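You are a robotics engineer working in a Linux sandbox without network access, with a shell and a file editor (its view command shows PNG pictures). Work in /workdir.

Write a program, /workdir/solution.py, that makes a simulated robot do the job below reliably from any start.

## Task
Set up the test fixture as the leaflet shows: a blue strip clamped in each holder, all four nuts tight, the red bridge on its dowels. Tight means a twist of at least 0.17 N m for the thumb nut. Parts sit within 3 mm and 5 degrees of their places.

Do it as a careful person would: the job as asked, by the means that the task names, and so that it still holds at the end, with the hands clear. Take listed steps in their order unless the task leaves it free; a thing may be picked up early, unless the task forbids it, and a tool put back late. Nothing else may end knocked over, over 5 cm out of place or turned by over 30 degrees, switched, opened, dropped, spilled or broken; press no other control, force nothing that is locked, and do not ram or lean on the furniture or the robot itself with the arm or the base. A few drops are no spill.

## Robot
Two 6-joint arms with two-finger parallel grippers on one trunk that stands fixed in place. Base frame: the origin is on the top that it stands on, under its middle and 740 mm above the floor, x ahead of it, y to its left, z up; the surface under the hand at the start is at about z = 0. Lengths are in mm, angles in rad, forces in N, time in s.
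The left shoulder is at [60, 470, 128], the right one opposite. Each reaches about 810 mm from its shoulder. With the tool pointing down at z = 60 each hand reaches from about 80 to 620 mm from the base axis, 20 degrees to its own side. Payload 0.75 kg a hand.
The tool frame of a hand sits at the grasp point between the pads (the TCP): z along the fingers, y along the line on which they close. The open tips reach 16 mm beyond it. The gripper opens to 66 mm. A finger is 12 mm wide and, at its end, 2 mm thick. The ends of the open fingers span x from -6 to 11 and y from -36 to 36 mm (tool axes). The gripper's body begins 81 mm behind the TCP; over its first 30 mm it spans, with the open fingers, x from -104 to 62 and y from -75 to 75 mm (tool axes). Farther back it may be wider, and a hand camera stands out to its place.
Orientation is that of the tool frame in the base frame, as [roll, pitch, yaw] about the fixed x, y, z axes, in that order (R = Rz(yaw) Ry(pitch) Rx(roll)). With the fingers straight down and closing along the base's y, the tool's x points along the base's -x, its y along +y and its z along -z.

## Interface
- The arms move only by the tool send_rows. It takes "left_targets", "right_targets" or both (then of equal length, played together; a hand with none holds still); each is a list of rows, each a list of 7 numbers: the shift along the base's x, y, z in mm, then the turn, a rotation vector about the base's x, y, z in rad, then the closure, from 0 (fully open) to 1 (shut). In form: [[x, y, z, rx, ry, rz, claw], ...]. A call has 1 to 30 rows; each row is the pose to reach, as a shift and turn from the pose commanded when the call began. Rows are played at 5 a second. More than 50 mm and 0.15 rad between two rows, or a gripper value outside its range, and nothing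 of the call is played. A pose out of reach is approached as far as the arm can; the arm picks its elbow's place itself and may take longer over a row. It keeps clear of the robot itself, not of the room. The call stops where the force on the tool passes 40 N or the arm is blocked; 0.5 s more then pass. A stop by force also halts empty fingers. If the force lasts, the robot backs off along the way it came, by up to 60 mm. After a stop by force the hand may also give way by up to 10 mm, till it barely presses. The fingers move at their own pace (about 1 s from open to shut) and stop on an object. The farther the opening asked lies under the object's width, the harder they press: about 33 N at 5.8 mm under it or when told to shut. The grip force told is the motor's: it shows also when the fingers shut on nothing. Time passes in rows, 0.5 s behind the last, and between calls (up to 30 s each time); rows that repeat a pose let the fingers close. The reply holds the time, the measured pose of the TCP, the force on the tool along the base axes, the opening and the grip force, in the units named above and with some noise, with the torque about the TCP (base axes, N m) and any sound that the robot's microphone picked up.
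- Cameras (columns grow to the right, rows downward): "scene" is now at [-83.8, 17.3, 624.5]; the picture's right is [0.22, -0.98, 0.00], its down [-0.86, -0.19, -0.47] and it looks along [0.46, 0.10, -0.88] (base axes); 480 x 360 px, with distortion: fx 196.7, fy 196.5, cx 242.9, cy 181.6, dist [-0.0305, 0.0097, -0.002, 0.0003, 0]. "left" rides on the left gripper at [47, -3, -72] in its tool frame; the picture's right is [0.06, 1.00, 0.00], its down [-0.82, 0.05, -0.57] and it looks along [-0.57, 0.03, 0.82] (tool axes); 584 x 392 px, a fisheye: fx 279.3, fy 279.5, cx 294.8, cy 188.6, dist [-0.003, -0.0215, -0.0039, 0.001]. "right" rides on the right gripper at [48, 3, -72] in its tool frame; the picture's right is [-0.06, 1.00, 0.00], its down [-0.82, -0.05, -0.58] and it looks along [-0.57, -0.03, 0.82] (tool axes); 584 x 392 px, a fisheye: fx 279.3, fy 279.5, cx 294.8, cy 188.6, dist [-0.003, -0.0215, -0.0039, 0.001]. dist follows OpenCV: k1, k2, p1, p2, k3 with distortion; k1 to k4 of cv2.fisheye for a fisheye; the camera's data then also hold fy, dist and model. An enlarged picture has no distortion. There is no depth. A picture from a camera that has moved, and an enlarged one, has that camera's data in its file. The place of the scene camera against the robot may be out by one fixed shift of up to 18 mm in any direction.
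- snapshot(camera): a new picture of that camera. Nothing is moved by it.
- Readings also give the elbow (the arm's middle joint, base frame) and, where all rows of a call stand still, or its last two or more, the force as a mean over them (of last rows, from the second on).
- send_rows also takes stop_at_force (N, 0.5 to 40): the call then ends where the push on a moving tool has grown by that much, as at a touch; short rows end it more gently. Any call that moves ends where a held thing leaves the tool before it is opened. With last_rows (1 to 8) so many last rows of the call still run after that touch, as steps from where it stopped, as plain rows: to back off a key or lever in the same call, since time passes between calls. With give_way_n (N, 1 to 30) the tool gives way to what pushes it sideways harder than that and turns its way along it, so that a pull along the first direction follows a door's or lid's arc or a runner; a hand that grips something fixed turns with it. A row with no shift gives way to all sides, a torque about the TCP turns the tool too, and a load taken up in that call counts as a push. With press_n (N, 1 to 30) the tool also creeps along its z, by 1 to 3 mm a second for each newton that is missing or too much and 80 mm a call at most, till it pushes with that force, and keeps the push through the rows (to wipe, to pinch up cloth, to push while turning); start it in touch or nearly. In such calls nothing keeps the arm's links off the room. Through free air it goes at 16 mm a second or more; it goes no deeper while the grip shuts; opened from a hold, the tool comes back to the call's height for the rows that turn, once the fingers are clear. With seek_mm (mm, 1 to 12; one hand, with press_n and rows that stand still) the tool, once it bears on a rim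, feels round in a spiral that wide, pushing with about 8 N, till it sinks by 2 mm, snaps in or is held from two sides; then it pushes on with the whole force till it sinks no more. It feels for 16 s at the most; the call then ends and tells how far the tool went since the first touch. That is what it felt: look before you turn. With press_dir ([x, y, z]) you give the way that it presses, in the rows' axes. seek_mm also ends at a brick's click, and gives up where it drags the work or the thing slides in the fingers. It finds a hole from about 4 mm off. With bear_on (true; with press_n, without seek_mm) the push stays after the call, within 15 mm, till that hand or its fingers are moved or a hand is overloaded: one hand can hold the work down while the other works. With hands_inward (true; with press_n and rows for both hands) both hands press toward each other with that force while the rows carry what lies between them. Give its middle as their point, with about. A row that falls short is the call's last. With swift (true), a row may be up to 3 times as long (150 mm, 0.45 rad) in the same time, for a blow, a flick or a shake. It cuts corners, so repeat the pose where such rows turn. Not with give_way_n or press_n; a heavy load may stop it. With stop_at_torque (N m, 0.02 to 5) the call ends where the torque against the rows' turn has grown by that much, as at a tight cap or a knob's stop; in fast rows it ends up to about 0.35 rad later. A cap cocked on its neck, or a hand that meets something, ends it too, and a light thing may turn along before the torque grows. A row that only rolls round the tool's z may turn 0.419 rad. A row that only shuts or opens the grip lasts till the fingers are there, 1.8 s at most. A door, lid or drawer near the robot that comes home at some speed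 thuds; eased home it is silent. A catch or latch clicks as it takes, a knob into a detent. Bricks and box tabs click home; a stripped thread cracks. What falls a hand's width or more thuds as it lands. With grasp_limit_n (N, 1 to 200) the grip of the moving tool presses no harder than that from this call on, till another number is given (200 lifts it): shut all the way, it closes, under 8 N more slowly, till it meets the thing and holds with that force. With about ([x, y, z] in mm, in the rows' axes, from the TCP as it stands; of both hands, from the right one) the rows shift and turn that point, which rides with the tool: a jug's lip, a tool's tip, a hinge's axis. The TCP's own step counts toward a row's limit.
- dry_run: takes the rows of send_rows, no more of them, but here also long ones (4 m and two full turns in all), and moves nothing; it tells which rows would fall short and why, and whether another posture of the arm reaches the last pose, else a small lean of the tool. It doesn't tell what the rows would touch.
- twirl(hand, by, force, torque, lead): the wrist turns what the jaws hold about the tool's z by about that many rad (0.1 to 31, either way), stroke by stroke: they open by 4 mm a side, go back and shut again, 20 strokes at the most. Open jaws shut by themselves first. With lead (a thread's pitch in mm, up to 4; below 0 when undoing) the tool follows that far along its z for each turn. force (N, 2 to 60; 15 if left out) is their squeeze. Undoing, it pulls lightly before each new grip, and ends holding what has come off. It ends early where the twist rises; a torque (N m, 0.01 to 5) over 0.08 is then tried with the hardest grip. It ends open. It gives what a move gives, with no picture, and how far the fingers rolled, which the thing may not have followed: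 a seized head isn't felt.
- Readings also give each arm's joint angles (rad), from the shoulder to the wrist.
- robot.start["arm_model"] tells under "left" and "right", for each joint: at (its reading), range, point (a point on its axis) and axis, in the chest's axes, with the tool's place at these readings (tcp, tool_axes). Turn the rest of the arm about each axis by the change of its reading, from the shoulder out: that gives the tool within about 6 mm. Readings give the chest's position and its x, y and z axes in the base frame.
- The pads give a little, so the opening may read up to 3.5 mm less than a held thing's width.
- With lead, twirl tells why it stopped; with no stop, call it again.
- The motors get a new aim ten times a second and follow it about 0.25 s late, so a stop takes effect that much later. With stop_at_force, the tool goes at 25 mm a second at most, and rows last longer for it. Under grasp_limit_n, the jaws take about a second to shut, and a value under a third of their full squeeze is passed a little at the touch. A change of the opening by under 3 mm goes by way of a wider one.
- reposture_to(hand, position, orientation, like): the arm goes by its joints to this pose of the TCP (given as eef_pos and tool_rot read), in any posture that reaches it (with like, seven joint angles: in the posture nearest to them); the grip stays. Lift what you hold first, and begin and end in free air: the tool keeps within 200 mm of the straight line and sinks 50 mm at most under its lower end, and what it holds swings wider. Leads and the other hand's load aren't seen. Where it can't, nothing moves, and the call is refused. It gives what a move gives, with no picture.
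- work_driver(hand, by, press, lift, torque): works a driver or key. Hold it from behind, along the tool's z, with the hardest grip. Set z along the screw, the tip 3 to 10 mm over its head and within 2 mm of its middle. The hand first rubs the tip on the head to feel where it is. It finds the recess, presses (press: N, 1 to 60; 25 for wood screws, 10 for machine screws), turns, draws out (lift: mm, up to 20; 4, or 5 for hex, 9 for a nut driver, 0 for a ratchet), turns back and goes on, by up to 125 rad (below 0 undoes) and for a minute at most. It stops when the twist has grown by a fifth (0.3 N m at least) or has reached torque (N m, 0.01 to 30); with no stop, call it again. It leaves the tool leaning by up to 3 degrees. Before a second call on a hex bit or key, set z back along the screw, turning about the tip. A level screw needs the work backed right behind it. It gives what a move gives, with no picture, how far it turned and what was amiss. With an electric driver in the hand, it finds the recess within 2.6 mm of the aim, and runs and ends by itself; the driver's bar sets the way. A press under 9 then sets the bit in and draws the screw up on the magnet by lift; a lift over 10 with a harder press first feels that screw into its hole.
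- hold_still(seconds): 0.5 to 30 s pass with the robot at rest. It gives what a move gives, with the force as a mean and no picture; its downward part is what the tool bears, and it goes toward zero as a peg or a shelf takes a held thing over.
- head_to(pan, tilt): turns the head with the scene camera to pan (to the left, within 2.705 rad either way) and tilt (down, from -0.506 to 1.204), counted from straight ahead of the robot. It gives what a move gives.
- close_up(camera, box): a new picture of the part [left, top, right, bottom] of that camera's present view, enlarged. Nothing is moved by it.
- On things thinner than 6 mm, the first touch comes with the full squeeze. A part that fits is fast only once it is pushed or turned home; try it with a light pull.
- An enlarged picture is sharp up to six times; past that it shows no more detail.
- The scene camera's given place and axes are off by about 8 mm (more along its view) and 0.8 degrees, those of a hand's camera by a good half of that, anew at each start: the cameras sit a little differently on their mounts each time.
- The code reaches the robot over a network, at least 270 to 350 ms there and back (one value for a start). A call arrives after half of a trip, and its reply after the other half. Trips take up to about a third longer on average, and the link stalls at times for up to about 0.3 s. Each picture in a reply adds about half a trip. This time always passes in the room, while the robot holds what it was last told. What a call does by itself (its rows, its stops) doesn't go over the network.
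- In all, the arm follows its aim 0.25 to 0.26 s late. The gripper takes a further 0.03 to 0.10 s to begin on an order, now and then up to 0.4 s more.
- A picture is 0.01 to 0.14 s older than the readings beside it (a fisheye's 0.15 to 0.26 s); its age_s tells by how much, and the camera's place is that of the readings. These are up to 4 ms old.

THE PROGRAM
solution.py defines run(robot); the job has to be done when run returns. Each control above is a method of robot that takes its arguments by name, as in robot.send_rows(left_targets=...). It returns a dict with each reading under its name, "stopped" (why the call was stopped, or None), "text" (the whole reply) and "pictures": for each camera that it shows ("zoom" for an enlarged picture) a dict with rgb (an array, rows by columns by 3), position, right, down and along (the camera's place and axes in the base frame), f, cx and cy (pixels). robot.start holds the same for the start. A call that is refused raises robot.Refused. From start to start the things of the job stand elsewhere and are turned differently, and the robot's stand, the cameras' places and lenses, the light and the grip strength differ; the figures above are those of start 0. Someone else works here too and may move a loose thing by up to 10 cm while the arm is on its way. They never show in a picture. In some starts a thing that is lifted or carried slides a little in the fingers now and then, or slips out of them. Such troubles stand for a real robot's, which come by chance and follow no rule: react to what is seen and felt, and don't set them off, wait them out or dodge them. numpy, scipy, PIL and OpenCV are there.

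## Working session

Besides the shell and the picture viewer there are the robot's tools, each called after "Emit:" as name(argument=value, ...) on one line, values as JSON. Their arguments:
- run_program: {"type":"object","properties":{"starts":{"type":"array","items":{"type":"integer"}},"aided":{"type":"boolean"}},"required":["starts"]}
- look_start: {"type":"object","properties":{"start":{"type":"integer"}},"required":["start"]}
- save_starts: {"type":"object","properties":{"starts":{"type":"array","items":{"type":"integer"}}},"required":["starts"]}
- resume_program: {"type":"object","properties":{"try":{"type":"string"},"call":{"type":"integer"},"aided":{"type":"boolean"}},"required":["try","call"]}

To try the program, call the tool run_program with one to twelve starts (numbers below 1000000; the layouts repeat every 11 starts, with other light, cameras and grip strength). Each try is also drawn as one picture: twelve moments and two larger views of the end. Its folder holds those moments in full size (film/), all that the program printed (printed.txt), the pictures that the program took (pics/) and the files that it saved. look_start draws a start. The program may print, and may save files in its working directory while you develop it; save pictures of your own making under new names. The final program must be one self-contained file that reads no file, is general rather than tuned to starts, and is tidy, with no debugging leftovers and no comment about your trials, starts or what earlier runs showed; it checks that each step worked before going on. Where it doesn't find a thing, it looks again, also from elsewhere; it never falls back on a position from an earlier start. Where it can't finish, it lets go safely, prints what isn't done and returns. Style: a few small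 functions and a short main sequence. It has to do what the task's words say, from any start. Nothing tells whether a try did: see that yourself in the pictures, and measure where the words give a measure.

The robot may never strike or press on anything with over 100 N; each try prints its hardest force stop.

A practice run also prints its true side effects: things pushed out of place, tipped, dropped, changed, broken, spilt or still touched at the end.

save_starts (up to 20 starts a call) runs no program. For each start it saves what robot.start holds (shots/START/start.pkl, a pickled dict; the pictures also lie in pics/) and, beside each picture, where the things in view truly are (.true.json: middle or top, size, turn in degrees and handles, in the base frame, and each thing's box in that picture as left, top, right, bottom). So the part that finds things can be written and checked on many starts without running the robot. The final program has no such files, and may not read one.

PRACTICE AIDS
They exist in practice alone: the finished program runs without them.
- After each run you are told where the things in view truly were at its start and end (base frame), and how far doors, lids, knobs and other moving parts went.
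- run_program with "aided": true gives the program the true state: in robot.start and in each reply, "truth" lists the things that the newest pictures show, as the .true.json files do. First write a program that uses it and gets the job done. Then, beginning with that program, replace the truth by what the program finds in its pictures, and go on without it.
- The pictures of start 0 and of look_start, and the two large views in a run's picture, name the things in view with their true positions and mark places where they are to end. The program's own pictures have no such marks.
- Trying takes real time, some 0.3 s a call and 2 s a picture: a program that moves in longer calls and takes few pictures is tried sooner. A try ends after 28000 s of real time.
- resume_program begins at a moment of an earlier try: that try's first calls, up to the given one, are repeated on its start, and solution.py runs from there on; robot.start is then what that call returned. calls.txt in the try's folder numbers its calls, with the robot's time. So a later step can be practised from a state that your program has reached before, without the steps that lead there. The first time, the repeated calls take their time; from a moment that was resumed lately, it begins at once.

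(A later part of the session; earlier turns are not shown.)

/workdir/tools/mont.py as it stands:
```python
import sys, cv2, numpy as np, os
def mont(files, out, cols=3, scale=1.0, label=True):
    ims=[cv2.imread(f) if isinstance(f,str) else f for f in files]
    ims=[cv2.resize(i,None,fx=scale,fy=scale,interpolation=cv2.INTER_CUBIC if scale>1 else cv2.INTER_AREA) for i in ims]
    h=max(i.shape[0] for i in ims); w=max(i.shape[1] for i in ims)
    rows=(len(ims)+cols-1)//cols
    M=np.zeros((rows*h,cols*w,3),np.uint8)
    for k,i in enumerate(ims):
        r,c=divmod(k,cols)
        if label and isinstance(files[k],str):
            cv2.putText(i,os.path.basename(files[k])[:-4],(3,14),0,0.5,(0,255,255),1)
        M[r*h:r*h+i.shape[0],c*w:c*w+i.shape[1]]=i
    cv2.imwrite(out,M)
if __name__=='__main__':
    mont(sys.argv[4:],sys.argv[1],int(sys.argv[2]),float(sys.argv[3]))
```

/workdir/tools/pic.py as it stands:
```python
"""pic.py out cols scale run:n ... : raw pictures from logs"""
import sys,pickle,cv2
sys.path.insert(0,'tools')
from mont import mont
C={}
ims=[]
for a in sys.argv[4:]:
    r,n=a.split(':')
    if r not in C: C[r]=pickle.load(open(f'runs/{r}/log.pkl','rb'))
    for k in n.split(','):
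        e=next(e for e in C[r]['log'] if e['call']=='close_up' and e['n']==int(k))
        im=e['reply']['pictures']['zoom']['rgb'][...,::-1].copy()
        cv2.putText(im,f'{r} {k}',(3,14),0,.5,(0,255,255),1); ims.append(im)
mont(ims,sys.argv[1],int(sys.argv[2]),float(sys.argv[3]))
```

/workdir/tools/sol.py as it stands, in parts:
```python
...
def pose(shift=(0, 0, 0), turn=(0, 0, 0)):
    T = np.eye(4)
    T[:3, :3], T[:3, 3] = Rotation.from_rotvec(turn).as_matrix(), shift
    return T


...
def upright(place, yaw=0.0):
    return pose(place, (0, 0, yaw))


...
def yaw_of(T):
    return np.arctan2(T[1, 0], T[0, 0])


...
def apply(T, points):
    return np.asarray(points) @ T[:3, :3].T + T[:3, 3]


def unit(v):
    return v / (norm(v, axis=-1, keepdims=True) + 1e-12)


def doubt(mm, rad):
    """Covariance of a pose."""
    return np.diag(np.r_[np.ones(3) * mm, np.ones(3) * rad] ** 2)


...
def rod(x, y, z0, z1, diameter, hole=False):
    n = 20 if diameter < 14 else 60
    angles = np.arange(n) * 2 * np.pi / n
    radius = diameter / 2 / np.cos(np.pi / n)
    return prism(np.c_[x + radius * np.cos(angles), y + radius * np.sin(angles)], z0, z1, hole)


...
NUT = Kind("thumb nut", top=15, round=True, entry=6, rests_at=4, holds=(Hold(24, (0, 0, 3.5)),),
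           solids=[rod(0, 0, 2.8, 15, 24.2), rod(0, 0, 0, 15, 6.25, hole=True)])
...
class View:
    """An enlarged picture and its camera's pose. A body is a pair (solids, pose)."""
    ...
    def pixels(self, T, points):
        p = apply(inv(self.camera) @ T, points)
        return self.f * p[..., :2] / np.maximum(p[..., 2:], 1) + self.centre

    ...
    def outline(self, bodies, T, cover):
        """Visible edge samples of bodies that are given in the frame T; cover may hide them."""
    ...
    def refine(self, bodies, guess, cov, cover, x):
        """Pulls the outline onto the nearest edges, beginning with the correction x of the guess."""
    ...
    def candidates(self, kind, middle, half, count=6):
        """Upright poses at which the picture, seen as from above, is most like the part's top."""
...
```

```bash
cd /workdir; grep -v " dry " runs/021_start31/printed.txt | cut -c1-200
```

```text
  #1 snapshot right
TRUTH [([180.0, 102.0, 64.0], 0, -120.0), ([80.0, 102.0, 64.0], 0, -108.0), ([-40.0, -302.0, 15.0], 159, -48.0), ([-9.0, -341.0, 12.0], 0, -97.0)]
  #2 t997 grip r [0. 0. 0.] -> [  -9.4 -281.   173.3] [  0.2  -0.5 109.9] F [-0.9, 1.6, -5.9] -0.01 gap 38.2 
  #5 t999 move r [-36.9 -24.6 -43.2] -> [ -47.7 -302.8  137.5] [ -0.1  -1.1 122.9] F [1.0, 1.0, 5.0] -0.05 gap 38.2 
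  #6 t1001 move r [  0.8  -2.9 -44.7] -> [ -46.9 -306.    93. ] [ -0.    0.1 123.2] F [-0.2, 0.9, 4.9] 0.0 gap 38.2 
  #7 close_up right
      fit find fingers score 0.64 size 395 d [ 1.55  0.1   2.49  0.23  0.5  -0.08] at [ -44.95 -307.9     6.49]
      fit find fingers score 0.49 size 377 d [ 0.2   0.5   6.63 -0.02  0.11 -0.  ] at [ -14.3  -347.5    10.63]
      fit find fingers score 0.24 size 501 d [ 0.01 -0.7   0.26 -0.09 -0.14  0.  ] at [ -45.49 -370.7     4.26]
  #8 t1004 move r [  0.6   0.5 -37.8] -> [ -47.4 -305.4   53.9] [ -0.    0.  123.4] F [-1.5, 0.5, 4.8] -0.02 gap 38.2 
  #9 close_up right
      fit find fingers score 0.50 size 501 d [ 0.99 -0.66  2.78  0.11  0.62  0.14] at [ -44.96 -308.56    9.27]
      fit find fingers score 0.24 size 567 d [-1.75 -1.42 -8.85  0.08 -0.18  0.  ] at [ -46.71 -370.32   -2.36]
      fit find fingers score 0.41 size 441 d [-0.22  0.47  3.61  0.06  0.24  0.  ] at [ -14.18 -347.43   10.1 ]
      fit find fingers score 0.70 size 465 d [ 0.12 -1.42  7.04  7.23 13.79  0.01] at [ -47.83 -306.32    7.53]
      fit find fingers score 0.24 size 575 d [ 0.25 -0.6  -4.69  3.4  -3.24  0.02] at [ -46.7 -370.5   -4.2]
  #10 t1007 move r [ -1.8   1.7 -15.7] -> [ -48.8 -303.    38.1] [ -0.1  -0.1 121.3] F [-0.3, 1.6, 5.5] 0.03 gap 38.2 
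  #11 t1008 step_down r [-0.4 -0.6 -6. ] -> [ -49.3 -303.1   32. ] [ -0.1  -0.1 121.3] F [-0.4, 1.7, 5.7] 0.01 gap 38.2 
  #12 t1010 step_down r [-0.1 -0.5 -4.8] -> [ -50.4 -304.8   26.9] [  0.3  -0.1 121.4] F [-1.8, 1.6, 4.5] 0.03 gap 38.2 
  #13 t1011 step_down r [ 0.8  0.7 -0.7] -> [ -49.  -304.4   25.6] [  0.2  -0.  121.3] F [-0.6, 0.1, 5.3] 0.0 gap 38.2 
  > come_down 3 calls [ 0.31 -0.7  -0.48 -0.08  0.19  0.03]
  #14 t1013 grip r [0. 0. 0.] -> [ -48.6 -304.    25.4] [  0.   -0.1 121.1] F [-0.8, 2.9, 4.7] -0.06 gap 25.3 
  #15 t1014 pick r [-4.1  6.2  8. ] -> [ -50.5 -302.8   29.5] [  0.1  -1.1 121. ] F [0.0, 2.2, -3.5] -0.01 gap 25.3 
  #16 t1016 rise r [ -0.9   0.2 108.2] -> [ -51.2 -301.9  135.4] [ -0.   -1.1 121. ] F [-0.1, 1.7, -7.5] 0.01 gap 25.3 
  #17 t1019 move r [115.8  68.6  -4.6] -> [  63.7 -234.8  133.1] [ 0.1 -0.1 88.9] F [-1.7, -8.0, -3.1] -0.02 gap 25.3 
  #18 t1021 move r [  2.8   1.2 -90.1] -> [  67.3 -228.1   46.9] [ 0.2 -0.7 88.6] F [-0.6, 1.9, 4.5] 0.04 gap 25.3 
  #19 t1023 step_down r [-0. -0. -3.] -> [  67.3 -227.8   43.8] [ 0.2 -0.7 88.6] F [0.9, 0.6, 4.2] 0.05 gap 25.3 
  #20 t1024 step_down r [-0. -0. -3.] -> [  67.4 -227.4   41.9] [ 0.2 -0.7 88.6] F [0.8, 0.4, 4.6] 0.08 gap 25.3 
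  #21 t1025 step_down r [-0. -0. -3.] -> [  67.3 -228.1   38.1] [ 0.1 -0.7 88.5] F [0.1, 1.8, 4.5] 0.08 gap 25.3 
  #22 t1027 step_down r [-0. -0. -3.] -> [  67.1 -227.5   35.2] [ 0.1 -0.7 88.5] F [0.4, 1.4, 5.2] 0.11 gap 25.3 
  #23 t1028 step_down r [-0. -0. -3.] -> [  67.2 -227.8   32.4] [ 0.2 -0.7 88.5] F [-0.9, 0.8, 3.6] 0.07 gap 25.3 
  #24 t1030 step_down r [-0. -0. -3.] -> [  67.2 -227.2   29.7] [ 0.2 -0.8 88.5] F [0.5, 1.5, 4.7] 0.08 gap 25.3 
  #25 t1031 step_down r [-0. -0. -3.] -> [  67.1 -228.5   26.2] [ 0.2 -0.7 88.5] F [0.1, 1.6, 5.5] 0.11 gap 25.3 
  #26 t1032 step_down r [-0. -0. -3.] -> [  66.6 -227.7   23.3] [ 0.2 -0.8 88.5] F [-0.8, 1.9, 6.6] 0.06 gap 24.6 
  #27 t1034 step_down r [-0. -0. -3.] -> [  66.4 -226.9   21.6] [ 0.3 -1.  88.5] F [0.3, 0.5, 9.7] 0.01 gap 23.8 
  #28 t1035 lower r [-0.  0.  6.] -> [  66.3 -231.    21.4] [ 0.2  0.1 88.5] F [1.0, 2.7, -5.3] 0.0 gap 23.8 
  > lower 10 calls [ 0.17  1.98 -1.14 -0.09  0.21 -0.08]
  #29 t1036 grip r [0. 0. 0.] -> [  66.3 -231.2   21.5] [ 0.2  0.1 88.5] F [0.1, 2.2, -5.3] -0.03 gap 37.7 
  #30 t1039 move r [-0.4  0.2 54.5] -> [  65.9 -233.    72.9] [ 0.2  0.7 88.4] F [0.3, 1.1, -7.4] -0.08 gap 37.7 
  #31 snapshot right
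TRUTH [([180.0, 102.0, 64.0], 0, -120.0), ([80.0, 102.0, 64.0], 0, -108.0), ([71.0, -229.0, 12.0], 180, -78.0), ([-9.0, -341.0, 12.0], 0, -97.0)]
  #34 t1042 rise r [-0.3  0.3 64.8] -> [  65.9 -230.7  138.2] [ 0.2  0.7 88.1] F [1.1, 0.5, -7.1] 0.0 gap 37.7 
  #35 t1046 move r [  8.4 -10.1  -7.1] -> [  74.6 -240.1  134.7] [ -0.6  29.3 -36.8] F [3.5, 7.0, 2.3] 0.22 gap 37.7 
  #36 t1048 move r [  0.2  -2.5 -43.7] -> [  74.  -243.3   94.8] [  0.4  31.6 -37.5] F [0.1, -0.5, 5.4] 0.2 gap 37.7 
  #37 close_up right
      fit find fingers score 0.84 size 274 d [ 0.48 -0.23  3.61 -0.01 -0.01 -0.  ] at [  67.48 -236.23    7.61]
  #38 t1051 move r [  2.3   0.3 -40.2] -> [  77.4 -243.2   53.1] [  0.5  31.6 -37.6] F [1.1, 0.7, 4.5] 0.19 gap 37.7 
  #39 close_up right
      fit find fingers score 0.93 size 371 d [ 0.21  0.22 -1.56  0.    0.05  0.  ] at [  67.69 -236.01    6.04]
  #40 t1053 move r [ -0.9   0.4 -18.1] -> [  75.5 -241.7   34.5] [ -0.5  31.6 -37.6] F [0.1, 1.9, 5.8] 0.21 gap 37.7 
  #41 t1054 step_down r [ 0.7 -0.7 -6.6] -> [  77.  -242.1   28.6] [ -0.3  31.2 -37.9] F [2.6, 1.4, 2.6] 0.12 gap 37.7 
  #42 t1056 step_down r [-0.5 -0.3 -4.5] -> [  75.7 -243.5   23.2] [ -0.8  31.3 -37.5] F [-1.2, -0.5, 2.5] -0.02 gap 37.7 
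  #43 t1057 step_down r [ 0.6  0.8 -0.3] -> [  75.7 -242.7   23.3] [ -0.6  31.3 -37.6] F [-1.0, -1.3, 4.1] 0.22 gap 37.7 
  #44 t1058 step_down r [ 0.6  0.2 -0.5] -> [  77.  -242.3   22.8] [ -0.4  31.1 -37.7] F [3.6, 3.1, 1.8] 0.25 gap 37.7 
  > come_down 4 calls [ 0.65  0.26 -0.12 -0.48 -0.12 -0.09]
  #45 t1060 grip r [0. 0. 0.] -> [  76.5 -242.1   22.5] [ -0.3  31.3 -38. ] F [2.7, 2.9, 1.9] 0.22 gap 23.7 
  #46 t1061 pick r [ 0.2  7.3 10.7] -> [  75.2 -239.8   28.7] [  0.7  32.2 -37.6] F [-1.4, 1.9, -7.4] -0.03 gap 23.7 
  #47 t1063 move r [ 0.9 -2.7 19. ] -> [  75.6 -241.3   47.2] [  0.2  32.1 -37.1] F [-0.7, 1.2, -9.1] -0.19 gap 23.7 
  #48 t1066 move r [-13.2   5.9   7.2] -> [  64.5 -230.8   58.2] [ -0.2 -37.5 -36.4] F [2.8, -8.3, 0.0] 0.02 gap 23.7 
  #49 snapshot right
TRUTH [([180.0, 102.0, 64.0], 0, -120.0), ([80.0, 102.0, 64.0], 0, -108.0), ([75.0, -227.0, 44.0], 111, -103.0), ([-9.0, -341.0, 12.0], 0, -97.0)]
  #50 t1068 step_down r [ 0.  0. -3.] -> [  64.3 -230.6   56.5] [ -0.1 -37.7 -36.5] F [0.9, -4.9, 2.9] -0.14 gap 23.7 
  #51 t1069 step_down r [ 0.  0. -3.] -> [  64.1 -229.1   54.3] [  0.1 -37.3 -36.5] F [0.4, -2.7, 3.5] -0.07 gap 23.7 
  #52 t1070 step_down r [ 0.  0. -3.] -> [  63.5 -228.4   51.1] [  0.1 -37.3 -36.5] F [0.8, -1.2, 4.7] -0.15 gap 23.7 
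  #53 t1072 step_down r [ 0.  0. -3.] -> [  63.4 -227.6   48.4] [  0.2 -37.3 -36.6] F [-0.6, 2.0, 3.1] -0.11 gap 23.7 
  #54 t1073 step_down r [ 0.  0. -3.] -> [  63.6 -227.7   45.1] [  0.3 -37.2 -36.6] F [-0.6, 2.4, 3.7] -0.18 gap 23.7 
  #55 t1074 step_down r [ 0.  0. -3.] -> [  63.6 -228.1   42.2] [  0.2 -37.2 -36.6] F [0.2, -0.3, 3.3] -0.1 gap 23.7 
  #56 t1076 step_down r [ 0.  0. -3.] -> [  63.2 -227.4   39.6] [  0.2 -37.2 -36.7] F [-0.4, 1.5, 5.0] -0.18 gap 23.7 
  #57 t1077 step_down r [ 0.  0. -3.] -> [  63.8 -228.    36.9] [  0.2 -37.2 -36.5] F [-0.9, 0.9, 3.5] -0.13 gap 23.7 
  #58 t1079 step_down r [ 0.  0. -3.] -> [  63.7 -227.5   34. ] [  0.3 -37.2 -36.5] F [-0.8, 1.9, 3.8] -0.17 gap 23.7 
  #59 t1080 step_down r [ 0.  0. -3.] -> [  63.4 -228.    32.1] [  0.3 -37.3 -36.4] F [-2.1, -0.3, 10.8] -0.13 gap 23.6 
  #60 t1081 lower r [0. 0. 6.] -> [  63.9 -228.9   32.5] [  0.1 -37.6 -36.3] F [-0.2, 2.1, -3.3] 0.04 gap 23.6 
  > lower 11 calls [ 2.98  3.57  2.49 -0.19 -0.32  1.24]
  #61 snapshot right
TRUTH [([180.0, 102.0, 64.0], 0, -120.0), ([80.0, 102.0, 64.0], 0, -108.0), ([74.0, -226.0, 19.0], 111, -105.0), ([-8.0, -341.0, 12.0], 0, -97.0)]
  #62 t1083 grip r [0. 0. 0.] -> [  64.  -229.    32.6] [  0.1 -37.7 -36.4] F [-3.4, 5.2, -1.6] -0.11 gap 38.3 
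  #63 t1086 move r [-0.2  0.2 54.5] -> [  64.7 -231.    85. ] [ -0.5 -38.3 -36.1] F [1.2, 0.6, -7.2] 0.11 gap 38.3 
  #64 snapshot right
TRUTH [([180.0, 102.0, 64.0], 0, -120.0), ([80.0, 102.0, 64.0], 0, -108.0), ([70.0, -223.0, 17.0], 90, -126.0), ([-8.0, -341.0, 12.0], 0, -97.0)]
  #65 t1088 move r [ 2.4 -5.6 10.6] -> [  66.8 -234.6   99.4] [  0.2   0.5 -38. ] F [0.8, 9.8, 1.4] 0.04 gap 38.3 
  #66 close_up right
      fit _run thumb nut score 0.47 size 246 d [ 0.95  4.04  1.54 -3.2  -2.2  -0.  ] at [  66.95 -231.96    5.54]
  #67 t1091 move r [ 7.5 -6.1 -4. ] -> [  76.5 -242.5   96.6] [  0.9  31.8 -37. ] F [0.9, 2.0, 1.7] -0.08 gap 38.3 
  #68 close_up right
      fit _run thumb nut score 0.61 size 188 d [ 2.27  3.92  1.   -0.45  0.4   0.  ] at [  68.27 -232.08    5.  ]
  #69 t1093 move r [ -7.6   2.5 -41.4] -> [  67.2 -241.6   55.4] [ -0.4  -0.  -38. ] F [-0.2, -7.5, -2.2] -0.07 gap 38.3 
  #70 close_up right
      fit _run thumb nut score 0.48 size 316 d [ 0.07  4.08 -3.93 -0.94  1.25 -0.02] at [  66.07 -231.92    0.07]
  #71 t1096 move r [ 7.3  1.  -0.1] -> [  74.4 -238.2   56. ] [  0.6  31.6 -37.3] F [-1.2, 0.8, 2.6] -0.06 gap 38.3 
  #72 close_up right
      fit _run thumb nut score 0.52 size 221 d [ 2.42  4.18  0.68 -0.62  0.11 -0.  ] at [  68.42 -231.82    4.68]
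  #73 t1099 move r [-5.5  0.6 38.7] -> [  68.5 -240.3   89.6] [-1.7  0.7  2.4] F [-0.1, 1.5, -7.7] -0.06 gap 38.3 
  #74 close_up right
      fit _run thumb nut score 0.51 size 260 d [ 2.1   4.21  2.79 -0.44 -4.47 -0.01] at [  68.1  -231.79    6.79]
  #75 t1102 move r [-1.7  1.3  6.3] -> [  67.8 -238.9   98.1] [  1.3  -1.4 -77. ] F [-0.7, -4.9, -4.2] -0.02 gap 38.3 
  #76 close_up right
      fit _run thumb nut score 0.49 size 257 d [ 1.51  4.12  1.57 -3.72 -1.74  0.01] at [  67.51 -231.88    5.57]
  #77 t1105 rise r [-0.2  0.2 39.7] -> [  67.7 -238.2  135. ] [  1.2  -1.9 -77.3] F [-0.6, 0.8, -7.6] 0.01 gap 38.3 
  #78 t1108 move r [ 190.  -159.    84.7] -> [ 257.6 -397.9  222.2] [ 0.6  2.4 22.9] F [-6.7, -1.1, -5.7] -0.02 gap 38.3 
  #79 close_up scene
      fit _run thumb nut score 0.56 size 120 d [ 0.62  4.73 -1.4  -0.92  0.47  0.  ] at [  66.62 -231.27    2.6 ]
  #80 close_up scene
      fit _run thumb nut score 0.52 size 241 d [ 0.01  5.05 -1.24 -1.7   0.72  0.04] at [  66.01 -230.95    2.76]
END 80 calls 5.120253834 s cpu
                                                                                                                                                                                                        
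```

```bash
cd /workdir && python3 tools/pic.py tmp/n1.png 4 .8 021_start31:66,68,70,72,74,76,79,80; ls runs/021_start31/film
```

```text
00_993s.png
01_993s.png
02_1046s.png
03_1046s.png
04_1046s.png
05_1046s.png
06_1103s.png
07_1103s.png
08_1103s.png
09_1103s.png
10_1110s.png
11_1110s.png
```

View /workdir/tmp/n1.png

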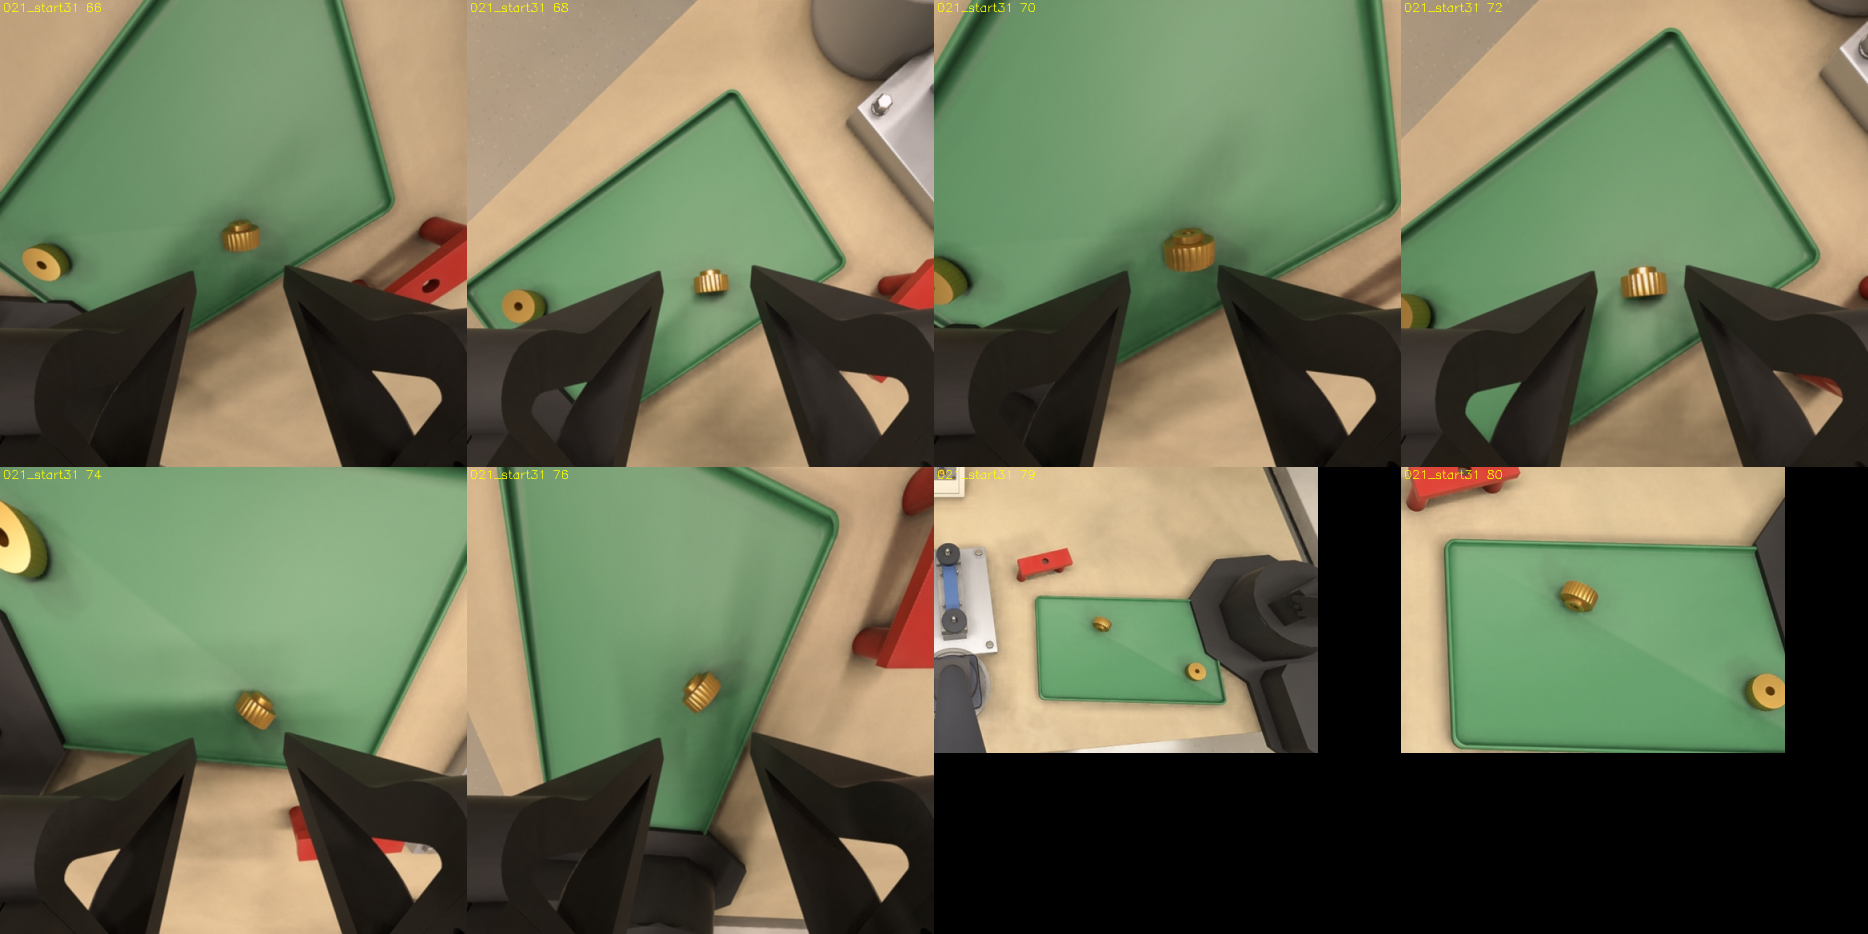

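View /workdir/runs/021_start31/film.png

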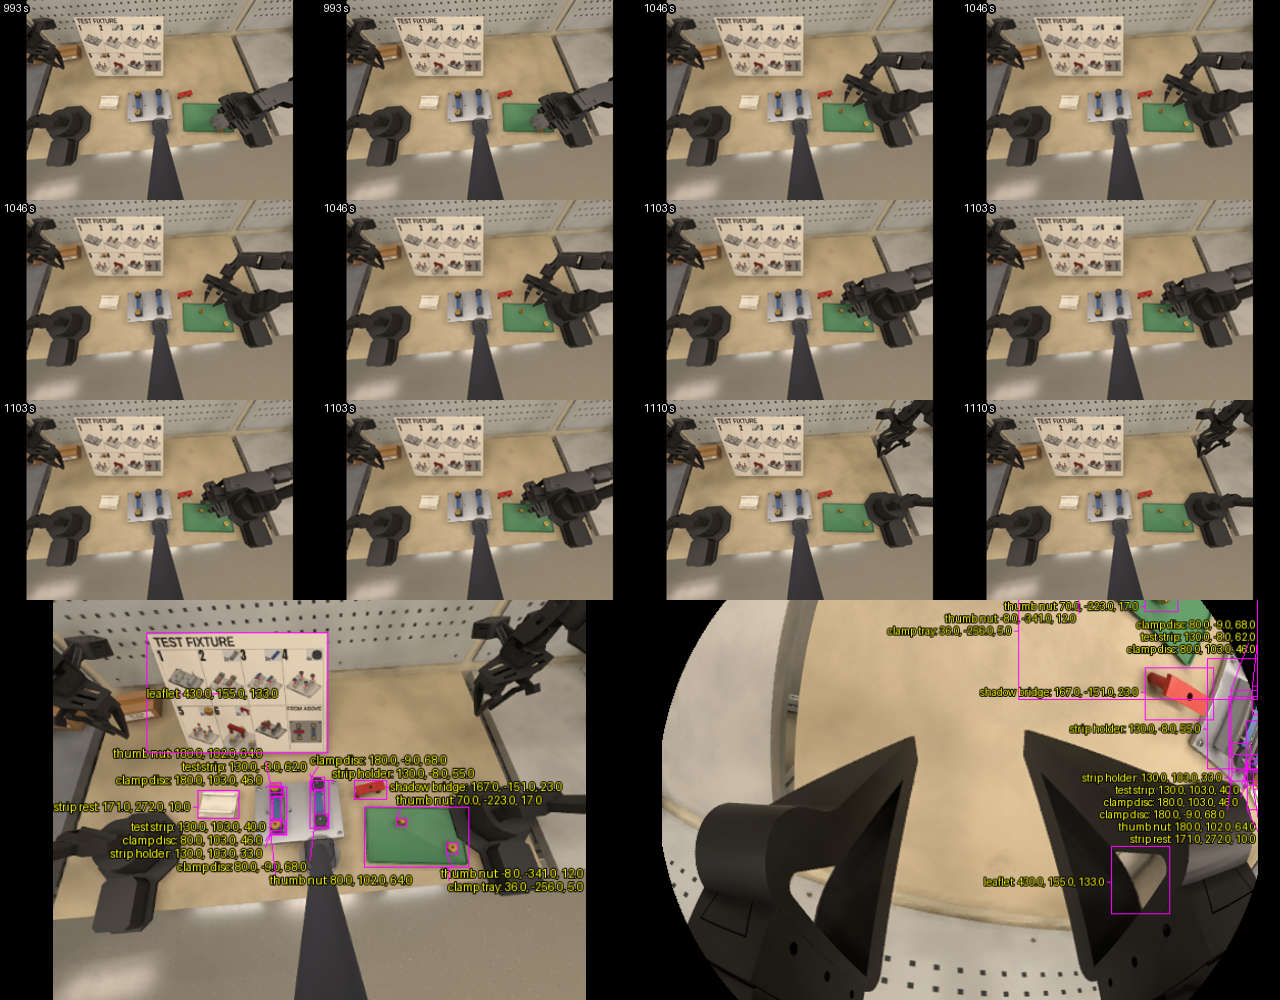

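```bash
cd /workdir && cat > exp/flip4.py <<'E'
import sys,pickle,time; sys.path.insert(0,'tools')
from sol import *
np.set_printoptions(precision=2,suppress=True,linewidth=200)
D=pickle.load(open('runs/021_start31/log.pkl','rb'))
pics={e['n']:e for e in D['log'] if e['call']=='close_up'}
TOP=[rod(0,0,.5,11,24.2),rod(0,0,11,15,14),rod(0,0,0,15,7.8,hole=True),rod(0,0,15,0,6.25,hole=True)]
LIE=pose((5.5,0,12),(0,-np.pi/2,0))
for e in D['log']:
    if e['call']=='fit' and e['who']=='_run':
        v=View(pics[e['n']]['reply']['pictures']['zoom']); v.camera=e['camera']
        sc=pics[e['n']]['args']['camera']=='scene'
        C=v.candidates(NUT,(120,-250,4) if sc else (66,-236,4),250 if sc else 100)
        print(e['n'],[c[:2,3].round().tolist() for c in C])
        for g in C[:4]:
            def fit(sol,B,T,turn):
                sight=np.r_[6*unit(apply(inv(T),v.camera[:3,3])),0,0,0]
                return v.fit([(sol,B)],T,doubt(2,turn)+np.outer(sight,sight))
            a=fit(NUT.solids,np.eye(4),g,(.01,.01,.04)); a2=fit(NUT.solids,np.eye(4),g,.1); b=fit(TOP,np.eye(4),g,.1)
            L=[fit(TOP,LIE,g@upright((0,0,0),y),(.01,.01,.25)) for y in np.arange(8)*np.pi/4]
            l=max(L,key=lambda f:f.score)
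            print('   ',g[:2,3],np.array([a.score,a2.score,b.score]),np.array([f.score for f in L]),l.pose[:3,3],round(np.degrees(yaw_of(l.pose))))
E
python3 exp/flip4.py
```

```text
66 [[66.0, -230.0]]
    [  66. -230.] [0.45 0.57 0.46] [0.66 0.38 0.26 0.6  0.6  0.37 0.24 0.66] [  65.32 -230.11    8.95] -34
68 [[68.0, -232.0]]
    [  68. -232.] [0.6  0.61 0.51] [0.25 0.46 0.25 0.57 0.3  0.49 0.2  0.58] [  70.62 -233.4     8.8 ] -39
70 [[66.0, -230.0]]
    [  66. -230.] [0.46 0.53 0.46] [0.67 0.48 0.26 0.58 0.57 0.46 0.23 0.67] [  65.35 -229.92    8.52] -35
72 [[68.0, -231.0]]
    [  68. -231.] [0.52 0.52 0.49] [0.29 0.59 0.27 0.66 0.22 0.51 0.18 0.68] [  68.1  -231.11    7.95] -35
74 [[66.0, -231.0]]
    [  66. -231.] [0.45 0.56 0.47] [0.62 0.4  0.25 0.49 0.32 0.42 0.35 0.62] [  64.98 -230.87   10.55] -36
76 [[66.0, -230.0], [160.0, -188.0]]
    [  66. -230.] [0.46 0.51 0.43] [0.63 0.28 0.32 0.49 0.49 0.38 0.34 0.63] [  65.64 -229.38   10.01] -35
    [ 160. -188.] [0.34 0.41 0.35] [0.36 0.37 0.39 0.33 0.45 0.27 0.41 0.41] [ 163.65 -188.02    2.14] -178
79 [[-13.0, -349.0], [67.0, -230.0], [207.0, -14.0]]
    [ -13. -349.] [0.84 0.84 0.53] [0.31 0.57 0.6  0.59 0.52 0.29 0.45 0.44] [ -12.05 -350.59    2.47] 96
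    [  67. -230.] [0.56 0.57 0.46] [0.34 0.3  0.39 0.73 0.73 0.29 0.34 0.63] [  66.52 -230.21    4.76] 144
    [207. -14.] [0.27 0.31 0.21] [0.22 0.21 0.23 0.33 0.34 0.32 0.24 0.2 ] [207.72 -14.08   4.3 ] 180
80 [[-13.0, -349.0], [66.0, -229.0]]
    [ -13. -349.] [0.92 0.93 0.52] [0.36 0.35 0.47 0.47 0.36 0.3  0.34 0.33] [ -12.21 -353.11   -0.79] 114
    [  66. -229.] [0.52 0.52 0.44] [0.66 0.27 0.4  0.72 0.71 0.23 0.3  0.67] [  64.95 -228.83    8.78] 144
```

```bash
cd /workdir && cat > exp/flip5.py <<'E'
import sys,pickle,time; sys.path.insert(0,'tools')
from sol import *
from mont import mont
np.set_printoptions(precision=2,suppress=True,linewidth=200)
D=pickle.load(open('runs/021_start31/log.pkl','rb'))
pics={e['n']:e for e in D['log'] if e['call']=='close_up'}
def model(h,b,z0,top,d): return [rod(0,0,z0,h,d),rod(0,0,h,top,b),rod(0,0,z0,top,7.8,hole=True),rod(0,0,top,z0,6.25,hole=True)]
LIE=pose((5.5,0,12),(0,-np.pi/2,0))
x=np.array([11,14,0,15,24.2]); V=[];P=[]
for e in D['log']:
    if e['call']=='fit' and e['who']=='_run':
        v=View(pics[e['n']]['reply']['pictures']['zoom']); v.camera=e['camera']; V.append(v)
        P.append(v.fit([(model(*x),LIE)],upright((67,-231,5),-.62),doubt(2,(.01,.01,.1))).pose)
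def sc(x):
    m=model(*x); return [v.refine([(m,LIE)],p,doubt(2,.02),[],np.zeros(6)).score for v,p in zip(V,P)]
best=np.mean(sc(x)); print(x,best)
ims=[]
for v,p in zip(V,P):
    u=v.pixels(p,[(0,0,12)])[0].astype(int)
    im=cv2.resize(v.rgb[u[1]-40:u[1]+40,u[0]-40:u[0]+40,::-1],None,fx=4,fy=4,interpolation=cv2.INTER_CUBIC)
    for q in np.round((v.pixels(p,v.outline([(model(*x),LIE)],p,[])[:,:3])-u+40.5)*4-.5).astype(int): cv2.circle(im,tuple(map(int,q)),1,(255,0,0),-1)
    ims+=[im]
mont(ims,'tmp/n2.png',4)
for st in (.6,.3):
    for _ in range(2):
      for i in range(5):
        for s in (1,-1):
            y=x.copy(); y[i]+=s*st; m=np.mean(sc(y))
            if m>best: best,x=m,y; break
    print(x,best,np.round(sc(x),2))
E
python3 exp/flip5.py
```

```text
[11.  14.   0.  15.  24.2] 0.6492028358829491
[11.  13.4  0.  15.  24.2] 0.6513082715899816 [0.67 0.6  0.67 0.69 0.63 0.64 0.63 0.68]
[11.  13.7  0.  15.  24.2] 0.6514093230077443 [0.67 0.61 0.67 0.7  0.63 0.64 0.63 0.67]
```

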